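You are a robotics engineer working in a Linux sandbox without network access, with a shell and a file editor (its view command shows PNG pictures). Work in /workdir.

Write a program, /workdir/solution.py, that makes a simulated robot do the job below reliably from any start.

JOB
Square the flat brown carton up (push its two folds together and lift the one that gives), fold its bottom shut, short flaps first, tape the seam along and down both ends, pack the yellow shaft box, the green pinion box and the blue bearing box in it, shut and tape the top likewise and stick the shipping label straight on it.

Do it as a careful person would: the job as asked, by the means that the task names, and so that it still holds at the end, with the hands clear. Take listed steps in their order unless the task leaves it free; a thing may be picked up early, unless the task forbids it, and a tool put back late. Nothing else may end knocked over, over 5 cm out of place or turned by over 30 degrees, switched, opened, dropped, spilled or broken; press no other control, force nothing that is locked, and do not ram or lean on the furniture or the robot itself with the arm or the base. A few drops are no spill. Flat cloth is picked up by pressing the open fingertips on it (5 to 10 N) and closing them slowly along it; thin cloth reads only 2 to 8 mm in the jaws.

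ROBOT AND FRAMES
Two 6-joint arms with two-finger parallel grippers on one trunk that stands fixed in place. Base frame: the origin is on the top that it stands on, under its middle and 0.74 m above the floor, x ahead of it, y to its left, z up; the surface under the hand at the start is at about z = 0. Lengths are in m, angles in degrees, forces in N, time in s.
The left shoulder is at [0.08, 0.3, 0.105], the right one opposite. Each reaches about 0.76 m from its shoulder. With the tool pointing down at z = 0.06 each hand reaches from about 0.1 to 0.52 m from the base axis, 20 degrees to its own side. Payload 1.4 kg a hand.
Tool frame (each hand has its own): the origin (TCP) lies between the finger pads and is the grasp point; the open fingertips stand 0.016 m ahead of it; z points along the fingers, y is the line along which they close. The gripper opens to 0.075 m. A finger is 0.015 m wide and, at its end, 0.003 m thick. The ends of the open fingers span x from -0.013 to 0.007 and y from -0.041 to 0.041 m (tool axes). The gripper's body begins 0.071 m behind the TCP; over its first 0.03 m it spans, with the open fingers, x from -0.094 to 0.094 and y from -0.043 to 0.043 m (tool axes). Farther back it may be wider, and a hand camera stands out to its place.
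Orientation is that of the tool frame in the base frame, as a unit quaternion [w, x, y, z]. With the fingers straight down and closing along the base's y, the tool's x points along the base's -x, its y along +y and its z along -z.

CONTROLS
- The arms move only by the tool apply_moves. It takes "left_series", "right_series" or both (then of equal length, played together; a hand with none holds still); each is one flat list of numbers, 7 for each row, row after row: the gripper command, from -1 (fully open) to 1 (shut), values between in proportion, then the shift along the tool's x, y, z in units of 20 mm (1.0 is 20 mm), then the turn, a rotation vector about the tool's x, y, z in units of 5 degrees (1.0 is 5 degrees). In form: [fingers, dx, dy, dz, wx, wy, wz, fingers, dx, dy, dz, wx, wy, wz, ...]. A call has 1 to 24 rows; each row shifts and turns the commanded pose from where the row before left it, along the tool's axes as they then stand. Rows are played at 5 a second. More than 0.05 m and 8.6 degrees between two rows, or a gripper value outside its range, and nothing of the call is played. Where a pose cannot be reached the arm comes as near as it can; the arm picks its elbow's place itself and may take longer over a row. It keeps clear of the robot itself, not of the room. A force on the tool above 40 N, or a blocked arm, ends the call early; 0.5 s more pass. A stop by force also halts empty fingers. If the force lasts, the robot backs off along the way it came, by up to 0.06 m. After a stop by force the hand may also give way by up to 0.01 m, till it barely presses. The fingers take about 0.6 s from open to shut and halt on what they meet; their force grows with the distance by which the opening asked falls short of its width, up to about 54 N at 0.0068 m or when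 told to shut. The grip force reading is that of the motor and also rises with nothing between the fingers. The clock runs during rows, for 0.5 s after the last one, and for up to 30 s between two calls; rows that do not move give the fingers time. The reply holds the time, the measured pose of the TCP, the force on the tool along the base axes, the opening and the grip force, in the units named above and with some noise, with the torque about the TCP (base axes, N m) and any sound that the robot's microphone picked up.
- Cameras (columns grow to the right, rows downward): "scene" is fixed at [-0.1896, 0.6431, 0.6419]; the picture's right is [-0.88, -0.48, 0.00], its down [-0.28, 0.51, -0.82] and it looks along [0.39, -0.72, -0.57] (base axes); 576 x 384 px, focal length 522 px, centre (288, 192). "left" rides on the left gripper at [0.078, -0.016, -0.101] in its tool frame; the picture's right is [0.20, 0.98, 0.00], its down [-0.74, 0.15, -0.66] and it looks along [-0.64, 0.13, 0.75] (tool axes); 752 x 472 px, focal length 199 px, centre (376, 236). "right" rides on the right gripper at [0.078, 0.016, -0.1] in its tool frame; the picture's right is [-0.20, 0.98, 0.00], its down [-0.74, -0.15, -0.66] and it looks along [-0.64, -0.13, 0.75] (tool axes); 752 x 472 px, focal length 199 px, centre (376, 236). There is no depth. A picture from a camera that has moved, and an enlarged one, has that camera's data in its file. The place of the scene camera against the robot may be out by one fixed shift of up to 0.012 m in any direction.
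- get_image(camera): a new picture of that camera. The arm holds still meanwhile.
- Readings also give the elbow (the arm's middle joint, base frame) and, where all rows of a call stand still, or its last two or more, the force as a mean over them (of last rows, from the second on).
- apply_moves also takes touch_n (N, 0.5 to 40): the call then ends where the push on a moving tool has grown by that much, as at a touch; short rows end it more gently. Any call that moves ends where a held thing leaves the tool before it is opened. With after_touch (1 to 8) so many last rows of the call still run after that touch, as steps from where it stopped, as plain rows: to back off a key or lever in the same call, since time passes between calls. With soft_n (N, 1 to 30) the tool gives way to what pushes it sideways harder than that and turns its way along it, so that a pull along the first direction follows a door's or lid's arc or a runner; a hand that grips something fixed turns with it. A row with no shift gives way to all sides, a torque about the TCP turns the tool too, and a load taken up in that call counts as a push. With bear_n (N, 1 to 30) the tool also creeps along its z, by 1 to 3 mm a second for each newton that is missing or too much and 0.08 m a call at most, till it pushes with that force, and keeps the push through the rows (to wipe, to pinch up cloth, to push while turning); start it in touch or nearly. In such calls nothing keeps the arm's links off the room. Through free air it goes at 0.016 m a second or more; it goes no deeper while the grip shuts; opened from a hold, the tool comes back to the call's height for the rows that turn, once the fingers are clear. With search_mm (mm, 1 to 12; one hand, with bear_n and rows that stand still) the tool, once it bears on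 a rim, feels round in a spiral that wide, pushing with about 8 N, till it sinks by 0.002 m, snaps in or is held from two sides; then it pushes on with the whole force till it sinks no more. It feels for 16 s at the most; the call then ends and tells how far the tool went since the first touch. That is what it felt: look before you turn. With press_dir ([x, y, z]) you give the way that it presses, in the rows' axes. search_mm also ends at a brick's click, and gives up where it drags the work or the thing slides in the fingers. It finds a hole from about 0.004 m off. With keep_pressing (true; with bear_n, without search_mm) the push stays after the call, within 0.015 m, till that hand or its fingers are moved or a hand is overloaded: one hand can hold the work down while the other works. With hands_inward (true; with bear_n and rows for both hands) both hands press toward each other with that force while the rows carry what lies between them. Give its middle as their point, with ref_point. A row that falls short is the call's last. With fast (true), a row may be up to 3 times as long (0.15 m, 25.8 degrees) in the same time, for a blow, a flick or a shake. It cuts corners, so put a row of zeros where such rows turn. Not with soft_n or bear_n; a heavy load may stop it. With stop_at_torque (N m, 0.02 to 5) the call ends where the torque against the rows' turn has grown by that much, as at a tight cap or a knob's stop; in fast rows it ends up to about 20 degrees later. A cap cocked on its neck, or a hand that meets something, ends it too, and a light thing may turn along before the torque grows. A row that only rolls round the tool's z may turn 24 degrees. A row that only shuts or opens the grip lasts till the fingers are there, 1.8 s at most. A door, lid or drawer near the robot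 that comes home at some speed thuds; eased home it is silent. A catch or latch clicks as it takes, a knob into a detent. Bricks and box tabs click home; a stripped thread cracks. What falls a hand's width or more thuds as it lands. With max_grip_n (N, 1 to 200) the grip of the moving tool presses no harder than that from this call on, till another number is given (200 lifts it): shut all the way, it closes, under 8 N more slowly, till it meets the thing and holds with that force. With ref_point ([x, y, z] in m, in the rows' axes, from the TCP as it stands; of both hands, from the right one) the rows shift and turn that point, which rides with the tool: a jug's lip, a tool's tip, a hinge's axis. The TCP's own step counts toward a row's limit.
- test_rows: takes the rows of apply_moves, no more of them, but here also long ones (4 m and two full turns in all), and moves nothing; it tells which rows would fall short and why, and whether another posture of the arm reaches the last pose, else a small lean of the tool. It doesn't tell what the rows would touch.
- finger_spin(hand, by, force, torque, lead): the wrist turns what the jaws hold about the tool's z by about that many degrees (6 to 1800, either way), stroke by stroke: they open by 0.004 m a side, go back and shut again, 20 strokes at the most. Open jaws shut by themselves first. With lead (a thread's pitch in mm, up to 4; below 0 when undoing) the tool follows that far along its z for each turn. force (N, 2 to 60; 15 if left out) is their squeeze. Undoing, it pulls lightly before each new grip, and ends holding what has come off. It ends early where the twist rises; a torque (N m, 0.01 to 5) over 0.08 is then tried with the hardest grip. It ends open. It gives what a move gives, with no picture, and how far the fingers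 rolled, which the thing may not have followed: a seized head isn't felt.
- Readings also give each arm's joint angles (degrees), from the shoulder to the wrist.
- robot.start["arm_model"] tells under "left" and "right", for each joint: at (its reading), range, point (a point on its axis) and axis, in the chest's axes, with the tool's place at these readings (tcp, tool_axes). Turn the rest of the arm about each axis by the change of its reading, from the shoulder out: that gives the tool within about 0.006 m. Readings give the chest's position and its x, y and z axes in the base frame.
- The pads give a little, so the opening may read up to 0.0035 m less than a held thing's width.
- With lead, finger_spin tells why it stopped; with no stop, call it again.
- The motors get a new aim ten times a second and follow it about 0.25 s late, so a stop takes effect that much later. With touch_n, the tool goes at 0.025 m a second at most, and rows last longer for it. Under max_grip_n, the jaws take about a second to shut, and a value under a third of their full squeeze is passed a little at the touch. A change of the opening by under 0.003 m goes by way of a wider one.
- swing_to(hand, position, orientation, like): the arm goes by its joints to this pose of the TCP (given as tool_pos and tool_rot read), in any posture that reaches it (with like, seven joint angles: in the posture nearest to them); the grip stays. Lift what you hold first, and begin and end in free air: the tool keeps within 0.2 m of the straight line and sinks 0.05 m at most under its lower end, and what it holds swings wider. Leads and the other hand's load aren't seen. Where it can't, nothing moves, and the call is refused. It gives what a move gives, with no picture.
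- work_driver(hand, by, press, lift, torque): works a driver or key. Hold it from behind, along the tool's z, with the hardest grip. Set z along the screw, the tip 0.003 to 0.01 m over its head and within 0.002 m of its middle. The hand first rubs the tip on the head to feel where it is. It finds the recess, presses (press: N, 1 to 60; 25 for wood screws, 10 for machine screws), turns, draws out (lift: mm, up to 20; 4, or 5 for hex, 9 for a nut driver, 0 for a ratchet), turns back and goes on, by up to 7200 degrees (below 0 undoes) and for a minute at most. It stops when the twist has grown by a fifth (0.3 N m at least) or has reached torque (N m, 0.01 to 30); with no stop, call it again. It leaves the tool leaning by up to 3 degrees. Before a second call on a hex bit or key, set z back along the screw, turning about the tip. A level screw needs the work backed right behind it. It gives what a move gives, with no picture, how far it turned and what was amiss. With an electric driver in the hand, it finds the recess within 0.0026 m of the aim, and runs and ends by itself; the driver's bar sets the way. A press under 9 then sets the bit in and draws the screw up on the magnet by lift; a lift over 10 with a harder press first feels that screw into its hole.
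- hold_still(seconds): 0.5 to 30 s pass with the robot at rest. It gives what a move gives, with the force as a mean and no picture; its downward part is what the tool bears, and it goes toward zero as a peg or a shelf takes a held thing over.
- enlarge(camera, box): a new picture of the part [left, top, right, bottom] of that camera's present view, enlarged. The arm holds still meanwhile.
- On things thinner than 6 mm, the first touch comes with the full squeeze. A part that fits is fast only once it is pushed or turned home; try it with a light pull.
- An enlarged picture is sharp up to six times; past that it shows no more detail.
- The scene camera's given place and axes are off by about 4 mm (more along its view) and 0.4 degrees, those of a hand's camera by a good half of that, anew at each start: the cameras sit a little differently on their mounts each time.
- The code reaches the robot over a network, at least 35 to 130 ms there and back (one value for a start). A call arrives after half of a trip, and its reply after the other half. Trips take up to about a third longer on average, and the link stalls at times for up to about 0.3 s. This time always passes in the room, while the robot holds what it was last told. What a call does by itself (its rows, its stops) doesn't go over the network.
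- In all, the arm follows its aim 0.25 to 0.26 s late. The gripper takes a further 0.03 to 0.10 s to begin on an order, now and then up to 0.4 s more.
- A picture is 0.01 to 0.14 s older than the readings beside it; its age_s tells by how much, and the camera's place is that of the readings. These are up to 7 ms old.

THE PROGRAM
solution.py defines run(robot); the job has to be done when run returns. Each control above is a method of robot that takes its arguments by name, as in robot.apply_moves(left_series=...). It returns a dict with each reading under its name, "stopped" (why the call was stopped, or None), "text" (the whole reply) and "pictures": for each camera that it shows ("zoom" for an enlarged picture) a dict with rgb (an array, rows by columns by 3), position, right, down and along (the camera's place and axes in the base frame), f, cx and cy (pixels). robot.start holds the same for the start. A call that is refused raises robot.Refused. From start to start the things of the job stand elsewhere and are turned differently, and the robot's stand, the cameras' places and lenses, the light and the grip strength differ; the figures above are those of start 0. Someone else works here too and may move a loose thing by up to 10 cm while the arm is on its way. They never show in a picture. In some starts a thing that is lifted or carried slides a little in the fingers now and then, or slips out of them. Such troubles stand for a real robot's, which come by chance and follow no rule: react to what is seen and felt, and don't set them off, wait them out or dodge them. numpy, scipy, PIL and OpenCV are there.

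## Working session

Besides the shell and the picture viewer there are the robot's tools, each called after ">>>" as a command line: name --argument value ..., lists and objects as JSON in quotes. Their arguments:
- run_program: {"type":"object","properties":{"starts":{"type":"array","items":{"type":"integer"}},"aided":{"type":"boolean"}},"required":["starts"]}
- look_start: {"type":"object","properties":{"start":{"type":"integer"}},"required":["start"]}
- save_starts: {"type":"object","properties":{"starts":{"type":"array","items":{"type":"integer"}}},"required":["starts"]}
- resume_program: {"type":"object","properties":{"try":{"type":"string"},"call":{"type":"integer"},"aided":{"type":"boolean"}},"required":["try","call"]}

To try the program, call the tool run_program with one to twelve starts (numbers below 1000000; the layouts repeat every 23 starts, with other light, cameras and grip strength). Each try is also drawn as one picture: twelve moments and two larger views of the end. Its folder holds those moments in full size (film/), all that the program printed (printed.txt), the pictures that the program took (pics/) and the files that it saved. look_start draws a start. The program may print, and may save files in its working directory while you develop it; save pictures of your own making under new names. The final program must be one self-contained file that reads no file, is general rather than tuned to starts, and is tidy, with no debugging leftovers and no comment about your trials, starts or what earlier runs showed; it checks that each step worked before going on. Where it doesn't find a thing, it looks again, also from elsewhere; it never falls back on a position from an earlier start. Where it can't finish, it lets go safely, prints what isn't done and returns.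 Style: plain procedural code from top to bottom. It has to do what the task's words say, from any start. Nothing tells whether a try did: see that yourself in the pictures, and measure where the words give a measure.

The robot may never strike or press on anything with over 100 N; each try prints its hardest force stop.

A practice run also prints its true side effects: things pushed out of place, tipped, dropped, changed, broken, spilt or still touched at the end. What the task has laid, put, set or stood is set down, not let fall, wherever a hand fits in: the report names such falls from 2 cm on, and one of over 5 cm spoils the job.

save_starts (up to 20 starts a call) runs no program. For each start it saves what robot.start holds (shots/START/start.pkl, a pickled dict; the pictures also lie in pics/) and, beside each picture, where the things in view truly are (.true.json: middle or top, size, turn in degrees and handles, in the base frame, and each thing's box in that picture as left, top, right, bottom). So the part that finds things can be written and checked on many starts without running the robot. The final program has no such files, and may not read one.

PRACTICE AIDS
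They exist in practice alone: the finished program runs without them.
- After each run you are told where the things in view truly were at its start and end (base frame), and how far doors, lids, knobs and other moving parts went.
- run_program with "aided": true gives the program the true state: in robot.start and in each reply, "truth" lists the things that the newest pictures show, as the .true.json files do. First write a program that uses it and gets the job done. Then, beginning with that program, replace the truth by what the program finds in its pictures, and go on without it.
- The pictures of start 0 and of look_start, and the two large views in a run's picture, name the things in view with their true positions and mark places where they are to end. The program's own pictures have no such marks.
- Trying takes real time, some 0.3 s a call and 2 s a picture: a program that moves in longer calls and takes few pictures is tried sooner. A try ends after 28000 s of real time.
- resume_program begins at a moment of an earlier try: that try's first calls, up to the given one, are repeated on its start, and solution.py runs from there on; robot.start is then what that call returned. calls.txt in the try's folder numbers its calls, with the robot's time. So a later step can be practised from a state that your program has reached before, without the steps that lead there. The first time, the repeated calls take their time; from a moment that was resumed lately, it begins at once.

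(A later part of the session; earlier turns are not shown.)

```bash
cd /workdir/src && cat motion.py
```

```text
# ---------------------------------------------------------------- moving

STATE = {}
AIM, TOLD, GRIP = {}, {}, {}        # for each hand: the pose wanted, the pose told to the motors, the opening
LOAD, WEIGHT = {}, {}               # for each hand: balls that fill what it holds, and its weight
HOME, EYE = {}, {}                  # for each hand: its pose as read at the start, and its camera's pose on it
WORLD = {}                          # for each thing: the blocks to keep clear of
STIFFNESS = np.array([80.0, 80.0, 80.0, 10.0, 10.0, 10.0])     # of the joints, N m per radian


class Slipped(Trouble):
    """A held thing left the fingers."""


def note(reply):
    STATE["reply"], STATE["still"] = reply, False
    return reply


def pause(seconds):
    note(STATE["robot"].hold_still(seconds=seconds))
    STATE["still"] = True


def reading(hand, reply):
    w, x, y, z = reply[hand + "_tool_rot"]
    return pose(reply[hand + "_tool_pos"], Rotation.from_quat([x, y, z, w]).as_matrix())


def tool(hand):
    return as_true(hand, reading(hand, STATE["reply"]))


def opening(hand):
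    return STATE["reply"][hand + "_width"]


def force(hand):
    reply = STATE["reply"]
    return np.array(reply.get(hand + "_mean force", reply[hand + "_ft_force"]))


def lag(hand, point=TIP):
    """How far a point of the tool is from where it was told to be."""
    return at(tool(hand), point) - at(AIM[hand], point)


def carrying(hand, balls=np.zeros((0, 4)), weight=0.0):
    LOAD[hand], WEIGHT[hand] = balls, weight


def connect(robot):
    STATE["robot"] = robot
    note(robot.start)
    for hand in SIDE:
        carrying(hand)
        set_aim(hand, tool(hand))
        GRIP[hand], HOME[hand] = 0.075, reading(hand, robot.start)
        if hand not in robot.start["pictures"]: continue  # DBG
        EYE[hand] = inv(HOME[hand]) @ given_pose(robot.start["pictures"][hand])


def placing(point, R, local=TIP):
    """The tool pose with axes R that brings a point of the tool to a place."""
    return pose(point - R @ np.asarray(local, float), R)


def reachable(hand, T):
    """The pose itself, or the one that the joints' limits allow in its stead."""
    q, margin = inverse(hand, T)
    if margin >= 0.5:
        return T
    print("clipped", hand, T[:3, 3].round(3), q.round(0), round(margin, 1))  # DBG
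    if margin < -15:
        raise Trouble(f"the {hand} arm does not reach")
    low, high = joint_limits(hand)
    low[2] = 24
    return forward(hand, np.clip(q, low + 0.6, high - 0.6))[0]


def pressing(hand, T, *loads):
    """The command that makes the soft arm stand at T while it exerts forces, each given with its point."""
    q = inverse(hand, T)[0]
    _, (shoulder, elbow, wrist, centre) = forward(hand, q)
    across = heading(q[0] + 90)
    axes = np.array([Z, across, across, across, unit(np.cross(centre - wrist, across)), -T[:3, 2]])
    points = np.array([arm_base(hand), shoulder, elbow, wrist, centre, centre])
    torque = sum(np.cross(axes, point - points) @ push for point, push in loads)
    low, high = joint_limits(hand)
    return forward(hand, np.clip(q + np.degrees(torque / STIFFNESS), low + 1, high - 1))[0]


def with_load(hand, T, sign=1):
    """The command that makes up for the weight of what the hand holds (or, with -1, the outcome of a command)."""
    return pressing(hand, T, (at(T, LOAD[hand][:, :3].mean(0)), sign * WEIGHT[hand] * Z)) if WEIGHT[hand] else T


def command(hand, T):
    return as_read(hand, with_load(hand, T))


def set_aim(hand, T):
    AIM[hand], TOLD[hand] = T, command(hand, T)


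def aim_after_stop(hand, path, why):
    """Where the hand is now told to be, after a call was ended early."""
    row, here = re.search(r"row (\d+)", why), tool(hand)
    k = min(int(row.group(1)) if row else len(path), len(path) - 1)
    along = [blend(path[i - 1], path[i], s) for i in range(max(1, k - 2), k + 1) for s in np.linspace(0, 1, 21)]
    nearest = min(along, key=lambda T: np.hypot(*(np.array(gap(T, here)) * (1, 0.001))))
    if "row's line" in why:
        return nearest
    # Told to stay where it was, a loaded hand has sunk since then, unless it rests on something.
    sunk = [blend(here, with_load(hand, here), s) for s in np.linspace(0, 1, 11)]
    return with_load(hand, min(sunk, key=lambda T: min(gap(T, U)[0] for U in along[::4])), -1)


def play(tracks, **options):
    """Play equally long lists of poses, one pose a row. Returns why it stopped early, or None."""
    count = len(next(iter(tracks.values())))
    size = int(np.ceil(count / np.ceil(count / 24)))
    for first in range(0, count, size):
        series, paths = {}, {}
        for hand, poses in tracks.items():
            paths[hand] = [AIM[hand]] + [reachable(hand, T) for T in poses[first:first + size]]
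            rows = []
            for T in paths[hand][1:]:
                T = command(hand, T)
                stride = np.max(np.array(gap(TOLD[hand], T)) / (0.049, 8.5)) / (3 if options.get("fast") else 1)
                T = blend(TOLD[hand], T, 1 / stride) if stride > 1 else T
                step, TOLD[hand] = inv(TOLD[hand]) @ T, T
                rows += [1 - GRIP[hand] / 0.0375, *(step[:3, 3] / 0.02), *(np.degrees(rotvec(step[:3, :3])) / 5)]
            series[hand + "_series"], AIM[hand] = [float(v) for v in rows], paths[hand][-1]
        reply = note(STATE["robot"].apply_moves(**series, **options))
        why = reply["stopped"]
        for hand in SIDE:
            if hand in paths and "out of reach" in reply["text"]:
                set_aim(hand, tool(hand))
            elif why and (hand in paths or "now the measured one" in why):
                set_aim(hand, aim_after_stop(hand, paths.get(hand, [AIM[hand]] * 2), why))
        why = why or ("out of reach" if "out of reach" in reply["text"] else None)
        if why:
            if "as was asked" not in why: print("   stop:", why)  # DBG
            if "left the tool" in why:
                raise Slipped("it slipped out of the fingers")
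            return why
    return None


def move(goals, speed=0.15, turn=35.0, **options):
    """Take one or both hands along straight lines through their poses, in step with each other."""
    goals = {hand: np.reshape(poses, (-1, 4, 4)) for hand, poses in goals.items()}
    tracks = {hand: [AIM[hand]] for hand in goals}
    for k in range(len(next(iter(goals.values())))):
        gaps = np.array([gap(tracks[hand][-1], goals[hand][k]) for hand in goals])
        rows = max(1, int(np.ceil(5 * np.max(gaps / (speed, turn)) - 0.01)))
        for hand in goals:
            begin = tracks[hand][-1]
            tracks[hand] += [blend(begin, goals[hand][k], (i + 1) / rows) for i in range(rows)]
    return play({hand: poses[1:] for hand, poses in tracks.items()}, **options)


def go(hand, goals, speed=0.15, turn=35.0, **options):
    return move({hand: goals}, speed, turn, **options)


def nudge(hand, shift, speed=0.15, **options):
    return go(hand, shifted(AIM[hand], shift), speed, **options)


def feel(hand, T, way, before=0.012, beyond=0.018):
    """Bring the hand along a way on to what it should just touch at T; returns the shift at which it did."""
    go(hand, shifted(T, -before * way))
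    depths = [-1.0]
    for _ in range(6):
        stopped = go(hand, shifted(T, beyond * way), 0.025, touch_n=5)
        depths.append((at(tool(hand), TIP) - at(T, TIP)) @ way)
        if not stopped or depths[-1] - depths[-2] < 0.002:
            break
    print("   touch", np.round(depths[1:], 4), bool(stopped))  # DBG
    return depths[-1] * way


def jaws(hand, width, **options):
    GRIP[hand] = width
    play({hand: [AIM[hand]]}, **options)
    return opening(hand)


# ---------------------------------------------------------------- finding a way through free air

JOINT_WEIGHT = np.array([1.0, 1.0, 1.0, 0.8, 0.8, 0.6])


def gripper_balls(hand):
    return np.vstack([finger_balls(max(GRIP[hand], opening(hand))), palm_balls(hand), LOAD[hand]])


def body_now(hand):
    return arm_balls(hand, inverse(hand, tool(hand))[0], gripper_balls(hand))


def things(*but):
    return [b for name, blocks in WORLD.items() if name not in but for b in blocks]


def off_itself(hand, balls):
    """The gripper's distance from its own upper arm and foot, and the whole arm's from the mast."""
    return np.minimum.reduce([off_balls(balls[..., :-18, :], balls[..., -7:, :]), off_balls(balls[..., :-14, :], foot_balls(hand)),
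                              off_balls(balls, MAST)]) - 0.01


def joint_line(a, b, step):
    return np.linspace(a, b, 2 + int(np.linalg.norm((b - a) * JOINT_WEIGHT) / step))


def plan(hand, target, wanted=0.025):
    """Joint angles that lead to a target and keep clear of everything, as far as the two ends themselves do."""
    gripper, blocks, other = gripper_balls(hand), things(), body_now(OTHER[hand])
    ends = np.array([inverse(hand, AIM[hand])[0], target])

    def room(q):
        balls = arm_balls(hand, q, gripper)
        return np.stack([off_blocks(balls[:, :-3], blocks), off_table(balls), off_balls(balls, other), off_itself(hand, balls)], -1)

    def free(q):
        away = np.linalg.norm((q[:, None] - ends) * JOINT_WEIGHT, axis=-1)
        needed = np.minimum(wanted, np.min(at_ends - 0.004 + 0.0007 * away[..., None], 1))
        back, margin = inverse(hand, forward(hand, q)[0])
        return np.all(room(q) >= needed, -1) & (np.abs(back - q).max(-1) < 1) & (margin > np.minimum(1, away.min(1) - 3))

    at_ends = room(ends)
    random, (low, high) = np.random.default_rng(0), joint_limits(hand)
    for count, spread in ((0, 0), (100, 15), (200, 30), (400, 55)):
        samples = ends[0] + random.random((count, 1)) * (ends[1] - ends[0]) + random.normal(0, spread, (count, 6))
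        lifted = [inverse(hand, shifted(T, d))[0] for T in forward(hand, ends)[0] for d in (0.05 * Z, 0.12 * Z, -0.05 * T[:3, 2])]
        samples = np.clip(np.vstack([samples, lifted]), low + 3, high - 3)
        nodes = np.vstack([ends, samples[free(samples)]])
        cost = np.linalg.norm((nodes[:, None] - nodes) * JOINT_WEIGHT, axis=-1) + 8
        tried = set()
        for _ in range(30 + 2 * count):
            before = dijkstra(cost, indices=1, return_predecessors=True)[1]
            if before[0] < 0:
                break
            path = [0]
            while path[-1] != 1:
                path.append(before[path[-1]])
            for a, b in zip(path, path[1:]):
                if (a, b) not in tried and not free(joint_line(nodes[a], nodes[b], 3.0)).all():
                    cost[a, b] = cost[b, a] = 0
                    break
                tried.add((a, b))
            else:
                return nodes[path]
    if wanted > 0.01:
        return plan(hand, target, 0.008)
    raise Trouble(f"the {hand} arm finds no free way")


def settle(hand):
    """In free air a light hand is where it was told to be; if it seems not to be, the reckoning has strayed."""
    distance, angle = gap(tool(hand), AIM[hand])
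    if distance < 0.011 and angle < 2.4:
        return False
    print(f"   settle {hand} {distance:.3f} {angle:.1f}")  # DBG
    set_aim(hand, tool(hand))
    return True


def travel(hand, goal):
    """Move a hand through free air to a pose or to joint angles; gently if it holds something."""
    target = inverse(hand, reachable(hand, goal))[0] if np.shape(goal) == (4, 4) else np.asarray(goal, float)
    loaded = len(LOAD[hand]) > 0
    stride = (0.026, 5.5) if WEIGHT[hand] else (0.04, 7.6) if loaded else (0.06, 13.0)
    settle(hand)
    for _ in range(3):
        corners = plan(hand, target)
        poses = []
        for a, b in zip(corners, corners[1:]):
            fine = forward(hand, np.linspace(a, b, 11))[0]
            steps = np.array([gap(A, B) for A, B in zip(fine, fine[1:])]) / stride
            rows = int(np.ceil(max(10 * steps.max(), np.abs(b - a).max() / 14, 0.1)))
            poses += list(forward(hand, np.linspace(a, b, rows + 1)[1:])[0])
        if not play({hand: poses}, fast=not loaded):
            if settle(hand):
                go(hand, poses[-1])
            return
    raise Trouble(f"the {hand} arm met something on its way")


def raised(hand, T, height):
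    """A pose so much higher, with the fingers leaning outward as far as the reach asks for."""
    across = heading(bearing(T[:3, 3] - arm_base(hand)) - 90)
    options = pose(T[:3, 3] + height * Z, rot(across, np.arange(0, 61, 2)) @ T[:3, :3])
    return options[np.argmax(np.minimum(inverse(hand, options)[1], 7))]


def rest_pose(hand):
    return np.array([5.0 * SIDE[hand], -25, 95, 65, 0, 0])


# ---------------------------------------------------------------- choosing how to hold the hand

def touching(point, R, push, width):
    """The tool poses with axes R at which the fingers, coming along push, just touch at a point."""
    balls = finger_balls(width)[:8]
    way = np.einsum("...ji,...j->...i", R, np.broadcast_to(push, R.shape[:-1]))
    ahead = np.max(way @ balls[:, :3].T + balls[:, 3], -1) - way @ TIP
    return placing(point - ahead[..., None] * push, R)


def awkwardness(hand, options, width, blocks, others=None, load=np.zeros((0, 4))):
    """For each option (a row of poses, each with its blocks) how near it comes to joint limits and to things."""
    gripper = np.vstack([finger_balls(width), palm_balls(hand)])
    gripper[:, 3] -= np.maximum(0, 0.028 - 0.25 * (TIP[2] - gripper[:, 2]))
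    q, margin = inverse(hand, options)
    margin = np.minimum(margin, 82 - np.abs(q[..., 4]))
    margin = np.where(np.abs(np.diff(q, axis=1)).max((1, 2), initial=0) > 75, -90, margin.min(1))
    cost = 100 - margin
    best = np.argsort(-margin)[:600]
    best = best[margin[best] > 0]
    room = np.ones(len(best))
    for k in range(options.shape[1] if len(best) else 0):
        balls = arm_balls(hand, q[best, k], np.vstack([gripper, load]))
        itself = off_itself(hand, balls)
        room = np.minimum.reduce([room, off_blocks(balls[:, :-3], blocks[k]), off_table(balls), np.where(itself < 0.005, -1, itself)])
        if others is not None:
            room = np.minimum(room, off_balls(balls, others[k]))
    cost[best] = np.exp(-margin[best] / 9) + np.exp(-np.maximum(room, -0.03) / 0.009)
    STATE["why"] = margin, dict(zip(best, room))  # DBG
    return cost


def best_option(hand, options, width, blocks, others=None, extra=0.0):
    cost = awkwardness(hand, options, width, blocks, others) + extra
    k = np.argmin(cost)
    print(f"   option {hand} {k} cost {cost[k]:.2f} margin {STATE['why'][0][k]:.0f} room {STATE['why'][1].get(k, 0):.3f}")  # DBG
    if cost[k] > 6:
        raise Trouble(f"the {hand} hand has no room")
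    return options[k]


def best_track(hand, options, width, blocks, extra=0.0, others=None):
    """For each waypoint which of its optional poses to take, so that the joints move little in between."""
    cost = extra + np.array([awkwardness(hand, poses[:, None], width, [b], others) for poses, b in zip(options, blocks)])
    q = inverse(hand, options)[0]
    total, before = cost[0], []
    for k in range(1, len(options)):
        steps = total[:, None] + np.sum(((q[k - 1, :, None, 3:] - q[k, None, :, 3:]) / 70) ** 2, -1)
        before.append(np.argmin(steps, 0))
        total = np.min(steps, 0) + cost[k]
    picks = [np.argmin(total)]
    for links in reversed(before):
        picks.insert(0, links[picks[0]])
    print(f"   track {hand}", np.array(picks), cost[range(len(picks)), picks].round(1))  # DBG
    if cost[range(len(picks)), picks].max() > 6:
        raise Trouble(f"the {hand} hand has no room")
    return picks


def best_pair(options, width, blocks, extra=None):
    """One option for each hand, so that the two also keep clear of each other."""
    costs, picks, bodies = {}, {}, {}
    for hand in SIDE:
        cost = awkwardness(hand, options[hand], width, blocks) + (extra[hand] if extra else 0)
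        order = np.argsort(cost)[:400]
        picks[hand] = np.concatenate([order[:12], order[12:60:4], order[60::16]])
        costs[hand] = cost[picks[hand]]
        gripper = np.vstack([finger_balls(width)[::2], palm_balls(hand)])
        bodies[hand] = arm_balls(hand, inverse(hand, options[hand][picks[hand]])[0], gripper)[..., :-10, :]
    room = np.array([off_balls(body, bodies["right"]).min(-1) for body in bodies["left"]])
    total = costs["left"][:, None] + costs["right"] + np.exp(-np.maximum(room - 0.008, -0.03) / 0.009)
    i, j = np.unravel_index(np.argmin(total), total.shape)
    print(f"   pair {picks['left'][i]} {picks['right'][j]} cost {costs['left'][i]:.2f} {costs['right'][j]:.2f} room {room[i, j]:.3f}")  # DBG
    if total[i, j] > 8:
        raise Trouble("the hands have no room")
    return {"left": options["left"][picks["left"][i]], "right": options["right"][picks["right"][j]]}
```

```bash
cd /workdir/src && cat pictures.py calibrate.py fit.py see.py
```

```text
# ---------------------------------------------------------------- pictures

CAMERA_ERROR = {camera: pose() for camera in ("left", "right", "scene")}


def given_pose(picture):
    R = np.column_stack([picture["right"], picture["down"], picture["along"]])
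    return pose(picture["position"], Rotation.from_matrix(R).as_matrix())


def camera_pose(picture):
    """Where the camera truly was, as far as that is known by now."""
    camera, T = picture["camera"], given_pose(picture)
    if camera in SIDE:
        T = as_true(camera, T @ inv(EYE[camera])) @ EYE[camera]
    return T @ CAMERA_ERROR[camera]


def project(picture, points):
    p = at(inv(picture["pose"]), points)
    return p[..., :2] / np.maximum(p[..., 2:], 1e-3) * picture["f"] + (picture["cx"] - 0.5, picture["cy"] - 0.5)


def rays(picture, pixels):
    xy = (np.asarray(pixels, float) - (picture["cx"] - 0.5, picture["cy"] - 0.5)) / picture["f"]
    return np.concatenate([xy, np.ones_like(xy[..., :1])], -1) @ picture["pose"][:3, :3].T


def on_level(picture, pixels, height):
    d, eye = rays(picture, pixels), picture["pose"][:3, 3]
    return eye + d * ((height - eye[2]) / np.minimum(d[..., 2:], -1e-3))


def covered(picture, balls):
    """The pixels on which some balls show."""
    mask = np.zeros(picture["rgb"].shape[:2], np.uint8)
    balls = balls[at(inv(picture["pose"]), balls[:, :3])[:, 2] > 1.2 * balls[:, 3]]
    rims = frame(balls[:, :3] - picture["pose"][:3, 3], picture["pose"][:3, 1]) @ heading(np.arange(0, 360, 30)).T
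    for ball, rim in zip(balls, rims):
        cv2.fillConvexPoly(mask, np.int32(np.clip(project(picture, ball[:3] + ball[3] * rim.T), -9000, 9000)), 1)
    return mask > 0


def take(camera, box=None):
    """A new picture, with the camera's true pose and the pixels that the robot itself may hide."""
    robot = STATE["robot"]
    if camera in SIDE and not STATE["still"]:
        pause(0.5)
    if box is None:
        reply = robot.get_image(camera=camera)
    else:
        reply = robot.enlarge(camera=camera, box=[int(round(v)) for v in box])
    if "truth" in reply: STATE["truth"] = reply["truth"]; SEEN.update(truth())  # DBG
    return prepared(dict(reply["pictures"][camera if box is None else "zoom"], camera=camera))


def prepared(picture):
    camera = picture["camera"]
    picture["pose"] = camera_pose(picture)
    parts = [body_now(hand) + (0, 0, 0, 0.005 if hand == camera else 0.012) for hand in SIDE]
    picture["robot"] = covered(picture, np.vstack(parts + [foot_balls(hand) for hand in SIDE] + [MAST]))
    return picture


def look(hand, eye, target):
    """Take a hand's camera near a place and picture a target from there, clear of the fingers."""
    toward, tilt, roll, k = grid(np.arange(0, 360, 20), np.arange(0, 91, 15), np.arange(-120, 121, 30), range(3))
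    eyes = eye + np.outer((0, 0.04, 0.08), unit(arm_base(hand) + 0.3 * Z - eye))[k]
    options = placing(eyes, pointing(toward, tilt, roll), EYE[hand][:3, 3])
    seen = np.einsum("nji,nj->ni", (options @ EYE[hand])[:, :3, :3], unit(target - eyes))
    extra = 6 * (1 - seen @ unit((0, -0.42, 1))) + 0.3 * k
    travel(hand, best_option(hand, options[extra < 2, None], GRIP[hand], [things()], [body_now(OTHER[hand])], extra[extra < 2])[0])
    return take(hand)


# ---------------------------------------------------------------- finding the arms' own errors
# The motors read a few degrees off. Marks in the room that show in two pictures from one hand
# tell how its camera has truly moved, and thereby these errors.

JOINT_DOUBT = np.array([0.25, 0.25, 0.25, 3.0, 1.3, 1.6])


def landmarks(picture):
    """Directions and descriptors of marks, found where the wide picture is redrawn true to angles."""
    u, v = np.meshgrid(np.arange(-420, 420) / 700, np.arange(-340, 340) / 700)
    depth = np.maximum(1 - u * u - v * v, 0.01) / 2 / picture["f"]
    columns, rows = np.float32(u / depth + picture["cx"] - 0.5), np.float32(v / depth + picture["cy"] - 0.5)
    grey = cv2.remap(cv2.cvtColor(picture["rgb"], cv2.COLOR_RGB2GRAY), columns, rows, cv2.INTER_CUBIC)
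    usable = cv2.erode(cv2.remap(np.uint8(~picture["robot"]), columns, rows, cv2.INTER_NEAREST), np.ones((9, 9)))
    points, descriptors = cv2.SIFT_create(1500, contrastThreshold=0.015).detectAndCompute(grey, usable)
    uv = (np.reshape([p.pt for p in points], (-1, 2)) - (420.25, 340.25)) / 700
    return unit(np.column_stack([2 * uv, 1 - np.sum(uv ** 2, 1)])), np.float32(unit(np.sqrt(descriptors))) if points else None


def shared_marks(pictures):
    """For marks that show in two pictures: the numbers of these, and the directions in either."""
    marks, found = [landmarks(p) for p in pictures], []
    for i, j in zip(*np.triu_indices(len(pictures), 1)):
        if min(len(marks[i][0]), len(marks[j][0])) > 20:
            unlike = 1 - marks[i][1] @ marks[j][1].T
            partner, (best, second) = unlike.argmin(1), np.partition(unlike, 1, axis=1)[:, :2].T
            sure = np.flatnonzero((best < np.minimum(0.05, 0.55 * second)) & (unlike.argmin(0)[partner] == range(len(partner))))
            found += [(i, j, marks[i][0][k], marks[j][0][partner[k]]) for k in sure if len(sure) >= 20]
    if len(found) < 300:
        raise Trouble("the hand cameras see too little of the room")
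    return [np.array(column) for column in zip(*found)]


def set_errors(hand, errors):
    """The motors' zero is such that the tool's place is read rightly in the posture in which the robot starts."""
    JOINT_ERROR[hand], BASE_ERROR[hand] = errors, np.zeros(3)
    BASE_ERROR[hand] = HOME[hand][:3, 3] - as_true(hand, HOME[hand])[:3, 3]
    AIM[hand] = as_true(hand, TOLD[hand])


def solve_errors(pictures):
    """Find the errors with which the two rays to each mark meet."""
    i, j, first, second = shared_marks(pictures)

    def misses(x):
        for hand, part in zip(SIDE, x.reshape(2, -1)):
            set_errors(hand, part[:6] * JOINT_DOUBT)
            CAMERA_ERROR[hand] = pose(0.002 * part[6:9], turned_by(0.004 * part[9:]))
        eyes = np.array([camera_pose(p) for p in pictures])
        across = unit(eyes[i, :3, 3] - eyes[j, :3, 3])
        a, b = np.einsum("nij,nj->ni", eyes[i, :3, :3], first), np.einsum("nij,nj->ni", eyes[j, :3, :3], second)
        return np.sum(np.cross(a, b) * across, 1) / np.sqrt(2.001 - np.sum(a * across, 1) ** 2 - np.sum(b * across, 1) ** 2)

    x = np.zeros(24)
    for scale in (0.04, 0.025, 0.015, 0.008, 0.004, 0.003, 0.002, 0.002):
        now = misses(x)
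        weights = 0.3 / scale / (1 + (now / scale) ** 2)
        slopes = np.array([(misses(x + 0.01 * e) - now) * 100 * weights for e in np.eye(24)])
        x = x - np.linalg.solve(slopes @ slopes.T + np.eye(24), slopes @ (weights * now) + x)
    print("   calibration", len(i), np.mean(np.abs(misses(x)) < 0.003).round(2), *[JOINT_ERROR[h].round(1) for h in SIDE])  # DBG
    if np.mean(np.abs(misses(x)) < 0.003) < 0.35:
        raise Trouble("the pictures of the room don't agree")


def look_round():
    """Picture the room and the table from high postures of both arms, and learn the arms' errors from that."""
    postures = [(10, -20, 85, 85, 0, 0), (-35, -20, 85, 85, 0, 0), (-35, -20, 80, 60, 0, 0), (-20, -20, 80, 65, 0, -80),
                (25, -20, 80, 65, 0, -80), (10, -20, 85, 80, 40, 0), (10, -20, 85, 80, -40, 0), (25, -20, 80, 65, 0, 80),
                (65, -20, 80, 65, 0, 80), (55, -20, 85, 85, 0, 0)]
    pictures = []
    for hand, side in SIDE.items():
        for q in postures:
            travel(hand, np.multiply(q, (side, 1, 1, 1, side, side)))
            pictures.append(take(hand))
    solve_errors(pictures)
    return [dict(p, pose=camera_pose(p)) for p in pictures]


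# ---------------------------------------------------------------- matching shapes to pictures
# A shape is a list of convex parts, each with its colour; they are painted one over the other.

BROWN, ORANGE, YELLOW, GREEN, BLUE, RED, WHITE, DARK = (1 << k for k in range(8))
HUES = {BROWN: (-67, -45, 0.23), ORANGE: (-70, -45, 0.66), YELLOW: (-94, -72, 0.55), GREEN: (-162, -122, 0.33),
        BLUE: (100, 145, 0.28), RED: (-28, 8, 0.45)}        # range of hues, and least strength
TINT = {}                                                   # for each camera: how it shows the grey table


def pixel_grid(shape):
    return np.stack(np.meshgrid(np.arange(shape[1]), np.arange(shape[0])), -1)


def learn_tints(pictures):
    samples = {camera: [] for camera in CAMERA_ERROR}
    for p in pictures:
        rgb, spot = p["rgb"] + 1.0, on_level(p, pixel_grid(p["rgb"].shape), 0)
        table = np.all(np.abs(spot - 0.17 * X) < (0.17, 0.38, 0.01), -1) & ~p["robot"] & (rgb.min(-1) > np.maximum(50, 0.68 * rgb.max(-1)))
        samples[p["camera"]].append(rgb[table] / rgb[table][:, 1:2])
    TINT.update({camera: np.median(np.vstack(found), 0) for camera, found in samples.items()})


def colours(picture, rgb, seen):
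    """For each pixel the sum of the colours that it may be called."""
    rgb = (cv2.GaussianBlur(np.float32(rgb), (0, 0), 0.7) + 1) / np.float32(TINT[picture["camera"]])
    u, v = np.log(rgb[..., 0] / rgb[..., 1]), np.log(rgb[..., 2] / rgb[..., 1])
    hue, strength, light = np.degrees(np.arctan2(v, u)), np.hypot(u, v), rgb.max(-1)
    grey = seen & (strength < 0.2)
    level = np.percentile(light[grey], 60) if grey.any() else 128
    masks = {colour: (hue > low) & (hue < high) & (strength > least) & (light > 25) for colour, (low, high, least) in HUES.items()}
    masks.update({WHITE: grey & (light > min(1.2 * level, 245)), DARK: (strength < 0.3) & (light < 0.62 * level)})
    return np.uint8(sum(colour * (mask & seen) for colour, mask in masks.items()))


def sampled(picture, points):
    """What a picture shows at a grid of places: the picture's part, where it shows any, and the colours."""
    uv = np.float32(np.clip(project(picture, points), -9, 9000))
    seen = cv2.remap(np.uint8(~picture["robot"]), uv, None, cv2.INTER_NEAREST) > 0
    rgb = cv2.remap(picture["rgb"], uv, None, cv2.INTER_LINEAR, borderMode=cv2.BORDER_REPLICATE)
    return {"rgb": rgb, "seen": np.uint8(255 * seen), "colours": colours(picture, rgb, seen)}


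def view_of(picture, middle, radius, size=260):
    """The picture as if the camera had looked straight at a place."""
    eye = picture["pose"][:3, 3]
    f = size / 2 / np.tan(np.arcsin(min(0.8, radius / np.linalg.norm(middle - eye))))
    view = {"pose": pose(eye, frame(middle - eye, picture["pose"][:3, 1])), "f": f, "cx": size / 2, "cy": size / 2}
    return {**view, **sampled(picture, eye + rays(view, pixel_grid((size, size)))), "sharp": min(1.0, picture["f"] / f)}


def painted(view, shape):
    canvas = np.zeros_like(view["seen"])
    pixels = project(view, np.vstack([points for points, _ in shape]))
    for corners, (_, colour) in zip(np.split(pixels, np.cumsum([len(points) for points, _ in shape])), shape):
        cv2.fillConvexPoly(canvas, cv2.convexHull(np.int32(16 * corners.clip(-2000, 2000))), colour, shift=4)
    return canvas


def tally(views, shape):
    """How many of a shape's pixels show its colour, how many show anything, and how many it has."""
    canvases = [painted(view, shape) for view in views]
    return sum(view["sharp"] * np.array([cv2.countNonZero(part) for part in (canvas & view["colours"], canvas & view["seen"], canvas)])
               for view, canvas in zip(views, canvases))


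def score(views, shape):
    return tally(views, shape) @ (2, -1, 0)


def likeness(views, shape, colour):
    """From 0 to 1: how well a shape covers what the views show of a colour, and nothing else."""
    right, seen, whole = tally(views, shape)
    left_over = sum(view["sharp"] * np.count_nonzero((view["colours"] & colour) * (painted(view, shape) == 0)) for view in views)
    return right / max(seen + left_over, 0.25 * whole, 1)


def climb(merit, guesses, spread, rounds=14):
    """The values near the best of some guesses that have the most merit."""
    random, spread = np.random.default_rng(0), np.diag(np.asarray(spread, float))
    best = np.asarray(max(guesses, key=merit), float)
    for _ in range(rounds):
        steps = random.normal(size=(4 + 3 * len(best), len(best))) @ spread.T
        steps = np.vstack([steps, -steps, 0 * best])
        good = steps[np.argsort([-merit(best + step) for step in steps])[:len(steps) // 5]]
        best = best + good.mean(0)
        spread = np.linalg.cholesky(0.35 * spread @ spread.T + 0.65 * good.T @ good / len(good))
    return best


def moved(T, change):
    """A pose shifted along the table and turned on the spot."""
    return pose(T[:3, 3] + (change[0], change[1], 0), rot(Z, change[2]) @ T[:3, :3])


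def placed(T, shape):
    return [(at(T, points), colour) for points, colour in shape]


def cuboid(middle, size):
    return middle + np.column_stack(grid(*[(-0.5, 0.5)] * 3)) * size


def cylinder(middle, radius, low, high):
    return np.vstack([middle + radius * heading(np.arange(0, 360, 20)) + z * Z for z in (low, high)])


# ---------------------------------------------------------------- finding the loose things

BOXES = {"yellow shaft box": (0.165, 0.036, 0.034), "green pinion box": (0.054, 0.054, 0.03), "blue bearing box": (0.052, 0.052, 0.02)}
GUN, LABEL = "tape gun", "shipping label"
LABEL_SIZE, FEEDER_HEIGHT = np.array([0.1, 0.076, 0.0]), 0.075      # the label's x points on to its feeder

# For each thing: the height of its frame over the table, and its shape. The first part is the one to look out for.
LOOKS = {name: (size[2] / 2, [(cuboid(0, size), colour), (cuboid((0, -0.29, 0.5), (1, 0.42, 0)) * size, 0)])
         for (name, size), colour in zip(BOXES.items(), (YELLOW, GREEN, BLUE))}
LOOKS[GUN] = GUN_LEVEL, [(cylinder(ROLL_MIDDLE, HUB, 0.024, 0.026), RED),
                         (cuboid((HANDLE_ROOT + HANDLE_END) / 2, (0.1335, 0.022, 0.028)), RED),
                         (cylinder(0, ROLLER, -0.024, 0.024), ORANGE), (cylinder(0, ROLLER, 0.024, 0.026), 0),
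                         (cylinder(ROLL_MIDDLE, ROLL, -0.024, 0.024), ORANGE), (cylinder(ROLL_MIDDLE, HUB, 0.024, 0.026), RED)]
LOOKS[LABEL] = FEEDER_HEIGHT, [(cuboid((0.037, 0, -0.0385), (0.11, 0.12, 0.073)), DARK), (cuboid(0, LABEL_SIZE), WHITE)]
PLACE = {}


def put(name, T):
    points = np.vstack([points for points, _ in LOOKS[name][1]])
    PLACE[name], WORLD[name] = T, [block(T @ pose((points.min(0) + points.max(0)) / 2), np.ptp(points, axis=0))]


def likely_spots(name, pictures, near, within):
    """Places where the pictures agree best that they show the thing's colour."""
    level, ((points, colour), *_) = LOOKS[name]
    steps = np.arange(-within, within, 0.005)
    spots = np.stack(np.meshgrid(near[0] + steps, near[1] + steps, level + points[:, 2].mean()), -1)[:, :, 0]
    maps = [sampled(p, spots) for p in pictures]
    share = sum((m["colours"] & colour) > 0 for m in maps) / (0.5 + sum(m["seen"] > 0 for m in maps))
    reach = np.min([np.linalg.norm(spots - arm_base(hand), axis=-1) for hand in SIDE], 0)
    share = cv2.GaussianBlur(share, (0, 0), np.ptp(points[:, 1]) / 0.015) * (reach < 0.62)
    for _ in range(3):
        if share.max() > 0.08:
            spot = spots.reshape(-1, 3)[share.argmax()]
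            share = share * (np.linalg.norm(spots - spot, axis=-1) > 0.07)
            yield spot


def match(name, pictures, spot):
    """The pose near a spot at which a thing fits the pictures best, and how well it does."""
    level, shape = LOOKS[name]
    key, colour = shape[0][0].mean(0), shape[0][1]
    radius = 0.03 + 1.3 * max(np.linalg.norm(points - key, axis=1).max() for points, _ in shape)
    views = [view_of(p, spot, radius) for p in pictures]
    views = sorted(views, key=lambda view: -view["sharp"] * np.count_nonzero(view["colours"][80:180, 80:180] & colour))[:5]

    def lying(change):
        return moved(pose((*spot[:2], level)), change) @ pose(-key * (1, 1, 0))

    def merit(change):
        return score(views, placed(lying(change), shape))

    rough = [climb(merit, [(0, 0, yaw + more) for more in range(0, 90, 10)], (0.12 * radius, 0.12 * radius, 12), 6) for yaw in range(0, 360, 90)]
    T = lying(climb(merit, rough, (0.003, 0.003, 3)))
    return T, likeness(views, placed(T, shape), colour * (colour != DARK))


def spot_in(name, pictures, near, within):
    for spot in likely_spots(name, pictures, near, within):
        T, alike = match(name, pictures, spot)
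        dbg_thing(name, T, alike, pictures)  # DBG
        if alike > 0.55:
            put(name, T)
            return True
    return False
```

```bash
cd /workdir/src && cat carton.py steps.py
```

```text
# ---------------------------------------------------------------- handling the carton

CARTON = {"K": None, "corner": 2.0, "bottom": [0.0] * 4, "top": [0.0] * 4}
END = {"bottom": -1, "top": 1}


def carton_at(**changes):
    return carton_blocks(**{**CARTON, **changes})


def set_carton(**changes):
    CARTON.update(changes)
    WORLD["carton"] = carton_at()


def upper_end():
    return "top" if CARTON["K"][2, 2] > 0 else "bottom"


def on_table(K, height=0.0):
    lowest = min(T[2, 3] - np.abs(T[2, :3]) @ half for T, half in carton_at(K=K))
    return shifted(K, (height - lowest) * Z)


def facing(K, long):
    """Which of the two long or the two short walls is on each hand's side."""
    k = int(long)
    if (K @ carton_walls(90)[k][0])[1, 0] < 0:
        k += 2
    return {"left": k, "right": (k + 2) % 4}


def squeeze_plan(goal, lift):
    """Both hands' poses before, on and after two walls. To lift, the fingers stand steeply: only their ends have grip."""
    K = CARTON["K"]
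    share = np.clip(np.arange(-2, 9) / 6, 0, 1)
    path = np.array([K, K] + [on_table(blend(K, goal, s), lift) for s in share[2:-2]] + [goal, goal])
    tilts = np.linspace(-1, 1, 9) * (32 if lift else 72)
    toward, first, last = grid(np.arange(0, 360, 10), tilts, tilts)
    apart = np.outer([0.025] + [0] * 9 + [0.025], Z)
    holds = touching(apart, pointing(toward[:, None], first[:, None] + np.outer(last - first, share), 0), -Z, 0.06)
    room = np.array([0, 0.07, 0.036]) - 0.03 * np.abs(np.column_stack([0 * toward, cos(toward), sin(toward)]))
    high_up = sum(T[2, :3] * max(0, 0.12 - T[2, 3]) for T in (K, goal))
    options, outward = {}, {}
    for hand, k in facing(path[5], abs(path[5, 1, 1]) > abs(path[5, 1, 0])).items():
        wall = carton_walls(CARTON["corner"])[k][0]
        spots = pose(X * CARD / 2 + np.clip(high_up @ wall[:3, :3], -room, room), frame(X, Y))
        options[hand], outward[hand] = path @ wall @ spots[:, None] @ holds, (path @ wall)[:, :3, 0]
    extra = (0.3 if lift else 0.8) * sin(toward) ** 4 + (first / 90) ** 4 + (last / 90) ** 4 + ((last - first) / 80) ** 2
    return best_pair(options, 0.06, [carton_at(K=T) + things("carton") for T in path], dict.fromkeys(SIDE, extra)), outward


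def carry(goal):
    """Take the carton between both hands and slide it to another pose, or lift it if it is to be tipped."""
    goal = on_table(goal)
    lift = 0.015 if goal[2, :3] @ CARTON["K"][2, :3] < 0.9 else 0.0
    tracks, outward = squeeze_plan(goal, lift)
    for hand in SIDE:
        GRIP[hand] = 0.06
        travel(hand, tracks[hand][0])
    pressed = {hand: [pressing(hand, shifted(T, -0.004 * out), (at(T, TIP), -6 * out)) for T, out in zip(tracks[hand], outward[hand])]
               for hand in SIDE}
    move({hand: [tracks[hand][1], pressed[hand][1]] for hand in SIDE}, 0.06)
    sh("squeeze")  # DBG
    move({hand: pressed[hand][2:6] for hand in SIDE}, 0.06, 22)
    sh("half")  # DBG
    move({hand: pressed[hand][6:-1] for hand in SIDE}, 0.06, 22)
    sh("carried")  # DBG
    move({hand: tracks[hand][-2:] for hand in SIDE}, 0.06)
    set_carton(K=goal)


def level_pose(yaw):
    """The carton the same way up as it is, in the work place and with its length along a heading."""
    K = CARTON["K"]
    return pose(WORK, rot(Z, yaw + 180 * round((bearing(K[:3, 0]) - yaw) / 180)) @ rot(X, 0 if K[2, 2] > 0 else 180))


def bring(goal):
    """Carry the carton to a pose, until it is seen to stand there."""
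    goal = on_table(goal)
    for _ in range(4):
        distance, angle = gap(CARTON["K"], goal)
        if distance < 0.015 and angle < 6:
            return
        carry(goal)
        see_carton()
        sh("brought", [])  # DBG
    raise Trouble("the carton did not go where it should")


def hinge_frame(end, k):
    """A flap's hinge: x outward, z along the open flap."""
    T, _, height = carton_walls(CARTON["corner"])[k]
    return CARTON["K"] @ T @ pose(END[end] * height / 2 * Z, rot(X, 0 if end == "top" else 180))


def flaps_at(angles):
    """The blocks to keep clear of when some of the upper flaps, given by number, stand at other angles."""
    end = upper_end()
    return carton_at(**{end: [angles.get(k, now) for k, now in enumerate(CARTON[end])]}) + things("carton")


def flap_options(k, angles, aside=0.0):
    """Ways to bend an upper flap with shut fingers: poses before it and on it, their cost, and the forces needed."""
    askew, tilt, raising, roll = grid(np.arange(-90, 91, 10), np.arange(20, 61, 5), (0, 15), np.arange(-45, 46, 15))
    hinge = hinge_frame(upper_end(), k)
    F = hinge @ pose(aside * Y, rot(Y, -angles))
    F[0] = F[0] @ pose(0.025 * X)
    axes = pointing((bearing(-hinge[:3, 0]) + askew)[:, None], tilt[:, None] - np.outer(raising, angles / 135), roll[:, None])
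    pushes = -np.interp(angles, (0, 30, 90), (1, 4, 4.5))[:, None] * F[:, :3, 0]
    return touching((F @ [CARD / 2, 0, 0.072, 1])[:, :3], axes, -F[:, :3, 0], 0.0), (askew / 100) ** 2 + (roll / 100) ** 2, pushes


def sweep(first, last, count=10):
    return np.array([first, *np.linspace(first, last, count)])


def bend(tracks, pushes, seconds):
    for hand, track in tracks.items():
        GRIP[hand] = 0.0
        travel(hand, track[0])
    if move({hand: [pressing(hand, T, (at(T, TIP), push)) for T, push in zip(track, pushes[hand])][1:] for hand, track in tracks.items()}, 0.08):
        raise Trouble("a hand met something at the flaps")
    pause(seconds)
    sh("bent")  # DBG


def crease_short_flaps():
    """Bend both in so far that they spring back to level.

    Over the packed boxes the far one can't go that far. It is held down until a long flap leans over it."""
    taper, packer = STATE["taper"], STATE["packer"]
    flaps, side = facing(CARTON["K"], False), facing(CARTON["K"], True)[packer]
    packed = upper_end() == "top"
    angles = {taper: sweep(0, 133 if packed else 148), packer: sweep(0, 148)}
    options, extra, pushes = {}, {}, {}
    for hand in SIDE:
        options[hand], extra[hand], pushes[hand] = flap_options(flaps[hand], angles[hand], 0.025 * SIDE[taper] * packed)
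    if packed:
        extra[taper] = extra[taper] + awkwardness(taper, options[taper][:, -1:], 0.0, [flaps_at({side: 50, flaps[taper]: 140})])
    tracks = best_pair(options, 0.0, [flaps_at({flaps[taper]: a, flaps[packer]: b}) for a, b in zip(angles[taper], angles[packer])], extra)
    bend(tracks, pushes, 4)
    if packed:
        low = tracks[taper][-1]
        move({packer: tracks[packer][-2:3:-1], taper: [pressing(taper, low, (at(low, TIP), -9 * Z))] * 6}, 0.12)
        set_carton(top=[{flaps[taper]: 133, flaps[packer]: 88}.get(k, 0) for k in range(4)])
        sh("held")  # DBG
        ways, cost, push = flap_options(side, sweep(0, 50, 4))
        track = best_option(packer, ways, 0.0, [flaps_at({side: a}) for a in sweep(0, 50, 4)], [body_now(taper)] * 5, cost)
        bend({packer: track}, {packer: push}, 3)
        go(packer, track[-2:0:-1])
        tracks = {taper: np.array([*tracks[taper], low])}
    move({hand: track[-2:3:-1] for hand, track in tracks.items()}, 0.12)
    sh("free")  # DBG
    set_carton(**{upper_end(): [28 * (packed and k == side) if k % 2 else 88 for k in range(4)]})


def crease_long_flaps():
    """Bend both down flat; they spring back half way."""
    flaps = facing(CARTON["K"], True)
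    angles = {hand: sweep(min(CARTON[upper_end()][k], 25), 90, 7) for hand, k in flaps.items()}
    options, extra, pushes = {}, {}, {}
    for hand in SIDE:
        options[hand], extra[hand], pushes[hand] = flap_options(flaps[hand], angles[hand])
    tracks = best_pair(options, 0.0, [flaps_at({flaps["left"]: a, flaps["right"]: b}) for a, b in zip(angles["left"], angles["right"])], extra)
    bend(tracks, pushes, 4)
    move({hand: track[-2:1:-1] for hand, track in tracks.items()}, 0.12)
    sh("free")  # DBG
    set_carton(**{upper_end(): [88, 50, 88, 50]})


# ---------------------------------------------------------------- the small boxes

def box_holds(name, T, tilt):
    """The tool poses from above that take a box across its width."""
    size = BOXES[name]
    turns = np.arange(0, 360, 180 if size[0] > 0.07 else 90)
    return T @ placing((max(0.005 + tilt / 9000, size[2] - 0.024) - size[2] / 2) * Z, pointing(turns, tilt, 0))


def box_balls(name, held):
    length, width, height = BOXES[name]
    ends = np.array([length - height, 0, 0]) / 2
    rows = [string_of(-ends + y * Y, ends + y * Y, 0.55 * height, 3) for y in ((height - width) / 2, (width - height) / 2)]
    return carried(held, np.vstack(rows))


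def pick_box(name, places, tilt):
    """Take a box so that it can be set down at one of the places. Returns that place and the tool's pose there."""
    hand = STATE["packer"]
    GRIP[hand] = 0.075
    for _ in range(4):
        seen = PLACE[name]
        holds = box_holds(name, seen, tilt)
        ends = np.array([place @ inv(seen) @ holds for place in places])
        cost = awkwardness(hand, np.stack([holds, shifted(holds, 0.04 * Z)], 1), 0.075, [things(name)] * 2)
        cost = cost + awkwardness(hand, ends.reshape(-1, 1, 4, 4), BOXES[name][1], [things(name)]).reshape(len(places), -1)
        i, j = np.unravel_index(np.argmin(cost), cost.shape)
        print("   pick", name, cost.min().round(2))  # DBG
        travel(hand, raised(hand, holds[j], 0.06))
        if see_box(name, hand) and gap(PLACE[name], seen)[0] < 0.02:
            break
    hold = min(box_holds(name, PLACE[name], tilt), key=lambda T: gap(T, holds[j])[1])
    GRIP[hand] = min(0.075, BOXES[name][1] + 0.026)
    go(hand, [shifted(hold, 0.035 * Z), hold], 0.08)
    jaws(hand, 0.0, max_grip_n=30)
    carrying(hand, box_balls(name, inv(hold) @ PLACE[name]))
    del WORLD[name]
    go(hand, raised(hand, hold, 0.06))
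    if abs(opening(hand) - BOXES[name][1]) > 0.008:
        raise Slipped(f"the {name} is not in the fingers")
    return places[i], ends[i, j]


def move_box(name, places, tilt=0, over=0.05, slide=np.zeros(3)):
    """Carry a box to one of the places; it comes straight down from a height and then slides the last bit."""
    hand = STATE["packer"]
    for _ in range(4):
        try:
            place, end = pick_box(name, places, tilt)
            way = [raised(hand, shifted(end, -slide), height) for height in np.linspace(over, 0.012, 1 + int(over / 0.03))]
            travel(hand, way[0])
            go(hand, way[1:], 0.1)
            sh("low", [hand])  # DBG
            go(hand, shifted(end, -0.002 * Z), 0.04)
        except Slipped:
            carrying(hand)
            see_box(name, hand) or see_box(name, "scene")
            continue
        jaws(hand, BOXES[name][1] + 0.01)
        carrying(hand)
        put(name, place, BOXES[name])
        go(hand, way[::-1])
        print("   set", name, place[:3, 3].round(3), {k: v for k, v in truth().get(name, {}).items() if k in ("centre", "yaw", "tilt")})  # DBG
        return
    raise Trouble(f"the {name} could not be moved")


# For each box: its place along and across the carton, the fingers' tilt, and how far it slides along the floor.
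PACKING = ((0.035, 0.046, 13, 0.018), (0.085, -0.03, 34, 0.03), (0.018, -0.03, 13, 0.0))


def pack():
    """The long box goes along one wall and the two small ones along the other; the hand leans off the wall."""
    side = SIDE[STATE["taper"]]
    for name, (x, y, tilt, slide) in zip(BOXES, PACKING):
        K = CARTON["K"]
        away = bearing(K[:3, 3] - arm_base(STATE["packer"]))
        floor = flat_pose(K[0, 3], K[1, 3], away + wrap(bearing(K[:3, 0]) - away, 180), 2 * CARD + 0.004)
        place = floor @ pose((x, side * y, BOXES[name][2] / 2), rot(X, 10 * side * np.sign(y)))
        move_box(name, place @ pose(R=rot(Z, np.arange(0, 360, 180 if BOXES[name][0] > 0.07 else 90))), tilt, 0.21, slide * floor[:3, 0])
        see_carton()


def outline(T, size):
    x, y = grid(np.linspace(-0.5, 0.5, 7) * size[0], np.linspace(-0.5, 0.5, 3) * size[1])
    return carried(T, np.column_stack([x, y, 0 * x, 0 * x]))


def clear_the_middle():
    """Set the small boxes aside, in front of the packing arm."""
    side = SIDE[STATE["packer"]]
    for name in BOXES:
        if np.min(side * outline(PLACE[name], BOXES[name])[:, 1]) > 0.255:
            continue
        size = BOXES[name]
        spots = [flat_pose(x, side * y, yaw, size[2] / 2) for x, y, yaw in zip(*grid(np.arange(0.2, 0.321, 0.02), (0.3, 0.33, 0.37), (0, 90, 180, 270)))]
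        spots = [T for T in spots if size[0] < 0.07 or (abs(T[0, 0]) > 0.9 and 0.23 < T[0, 3] < 0.27 and abs(T[1, 3]) > 0.32)]
        room = np.array([min(0.035, off_blocks(outline(T, size), things(name))) + 0.1 * side * T[1, 3] for T in spots])
        move_box(name, [T for T, r in zip(spots, room) if r > room.max() - 0.002])


# ---------------------------------------------------------------- squaring the carton up

WORK, SEAM_HEADING = np.array([0.25, 0.0, 0.0]), 25.0


def lying_frame():
    """On the table under the wall that the carton lies on, x toward the fold that rises."""
    x, y, _ = carton_at()[1][0][:3, 3]
    return flat_pose(x, y, bearing(CARTON["K"][:3, 0]))


def draw_to_middle():
    """Slide the flat carton under two fingertips to where both hands reach its folds."""
    goal = pose(WORK + 0.01 * X, rot(Z, 90 * SIDE[STATE["taper"]])) @ pose(-0.055 * X)
    for _ in range(3):
        C = lying_frame()
        if gap(C, goal)[0] < 0.02 and gap(C, goal)[1] < 4:
            return
        path = np.array([blend(C, goal, s) for s in np.linspace(0, 1, 5)])
        options, extra = {}, {}
        for hand, spots in ((STATE["taper"], (0.11, 0.15, 0.19)), (STATE["packer"], (-0.09, -0.06))):
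            x, y, toward, tilt, roll = grid(spots, (-0.03, 0.03), np.arange(0, 360, 30), (10, 25, 40), (-60, 0, 60))
            options[hand] = path @ placing(np.column_stack([x, y, 0 * x + 0.013]), pointing(toward, tilt, roll))[:, None]
            extra[hand], GRIP[hand] = tilt / 200 - np.abs(x), 0.0
        tracks = best_pair(options, 0.0, [things("carton")] * 5, extra)
        for hand in SIDE:
            travel(hand, shifted(tracks[hand][0], 0.04 * Z))
            tracks[hand] = shifted(tracks[hand], feel(hand, tracks[hand][0], -Z))
        ways = {hand: unit(track[-1, :3, 3] - track[0, :3, 3]) for hand, track in tracks.items()}
        move({hand: [pressing(hand, T, (at(T, TIP), -6 * Z + 3 * ways[hand] * (k > 0))) for k, T in enumerate(track)]
              for hand, track in tracks.items()}, 0.06)
        sh("dragged")  # DBG
        move({hand: [track[-1], shifted(track[-1], 0.05 * Z)] for hand, track in tracks.items()})
        see_carton()


def square_up():
    """Stop one fold with a hand, push the other one up and over, and bend the corners past square so that they stay."""
    pusher, stopper = STATE["taper"], STATE["packer"]
    C = lying_frame()
    along = C[:3, 0]
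    GRIP[stopper] = GRIP[pusher] = 0.0
    stops = placing(at(C, (-0.133, 0, 0.002)), pointing(bearing(along) + 5 * SIDE[stopper], [22, 40], 90 * SIDE[stopper]))
    travel(stopper, shifted(stops[0], 0.04 * Z))
    stops = shifted(stops, feel(stopper, stops[0], -Z) - 0.004 * Z)
    go(stopper, stops[0])
    sh("stop", [stopper])  # DBG

    angles = np.array([2, 5, 10, 20, 32, 45, 60, 75, 90, 105, 120, 135])
    folds = at(C, np.column_stack([LENGTH / 2 + 0.172 * cos(angles), 0 * angles, CARD + 0.172 * sin(angles)]))
    ways = unit(at(C, (-LENGTH / 2, 0, 0)) - folds)
    pushes = np.interp(angles, (2, 5, 10, 60, 90, 135), (5, 7, 10, 10, 7, 5))[:, None] * ways
    askew, tilt, lean, roll = grid((-10, 0, 10), np.arange(-10, 31, 5), np.arange(-30, 31, 10), (-90, 90))
    axes = rot(along, lean) @ pointing(bearing(-along) + askew, tilt, roll)
    options = placing((folds + 0.003 * along)[:, None], axes, TIP - 0.003 * Z)
    extra = [((tilt - np.interp(a, (10, 75), (25, 0))) / (6 + a / 4)) ** 2 + (lean / (10 + a)) ** 2 + (askew / 30) ** 2 for a in angles]
    track = options[range(len(angles)), best_track(pusher, shifted(options, 0.01 * (Z + along)), 0.0, [things("carton")] * len(angles), extra)]
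    beside = shifted(track[0], 0.012 * along)
    travel(pusher, shifted(beside, 0.04 * Z))
    track = shifted(track, feel(pusher, beside, -Z, 0.006, 0.024) + 0.006 * Z)
    track = shifted(track, feel(pusher, track[0], -along, 0.012, 0.04))
    pressed = np.array([pressing(pusher, T, (at(T, TIP), push)) for T, push in zip(track, pushes)])
    sh("in")  # DBG
    for k in range(8):
        go(pusher, pressed[k], 0.06)
        sh(str(angles[k]))  # DBG
    move({pusher: pressed[8], stopper: stops[1]}, 0.07)
    for _ in range(1):
        go(pusher, pressed[9:], 0.1)
        pause(10)
        sh("136")  # DBG
        go(pusher, track[-2:7:-1], 0.12)
        sh("back")  # DBG
    go(pusher, shifted(track[8], 0.1 * along))
    nudge(stopper, 0.05 * Z - 0.04 * along)
    see_carton()
```

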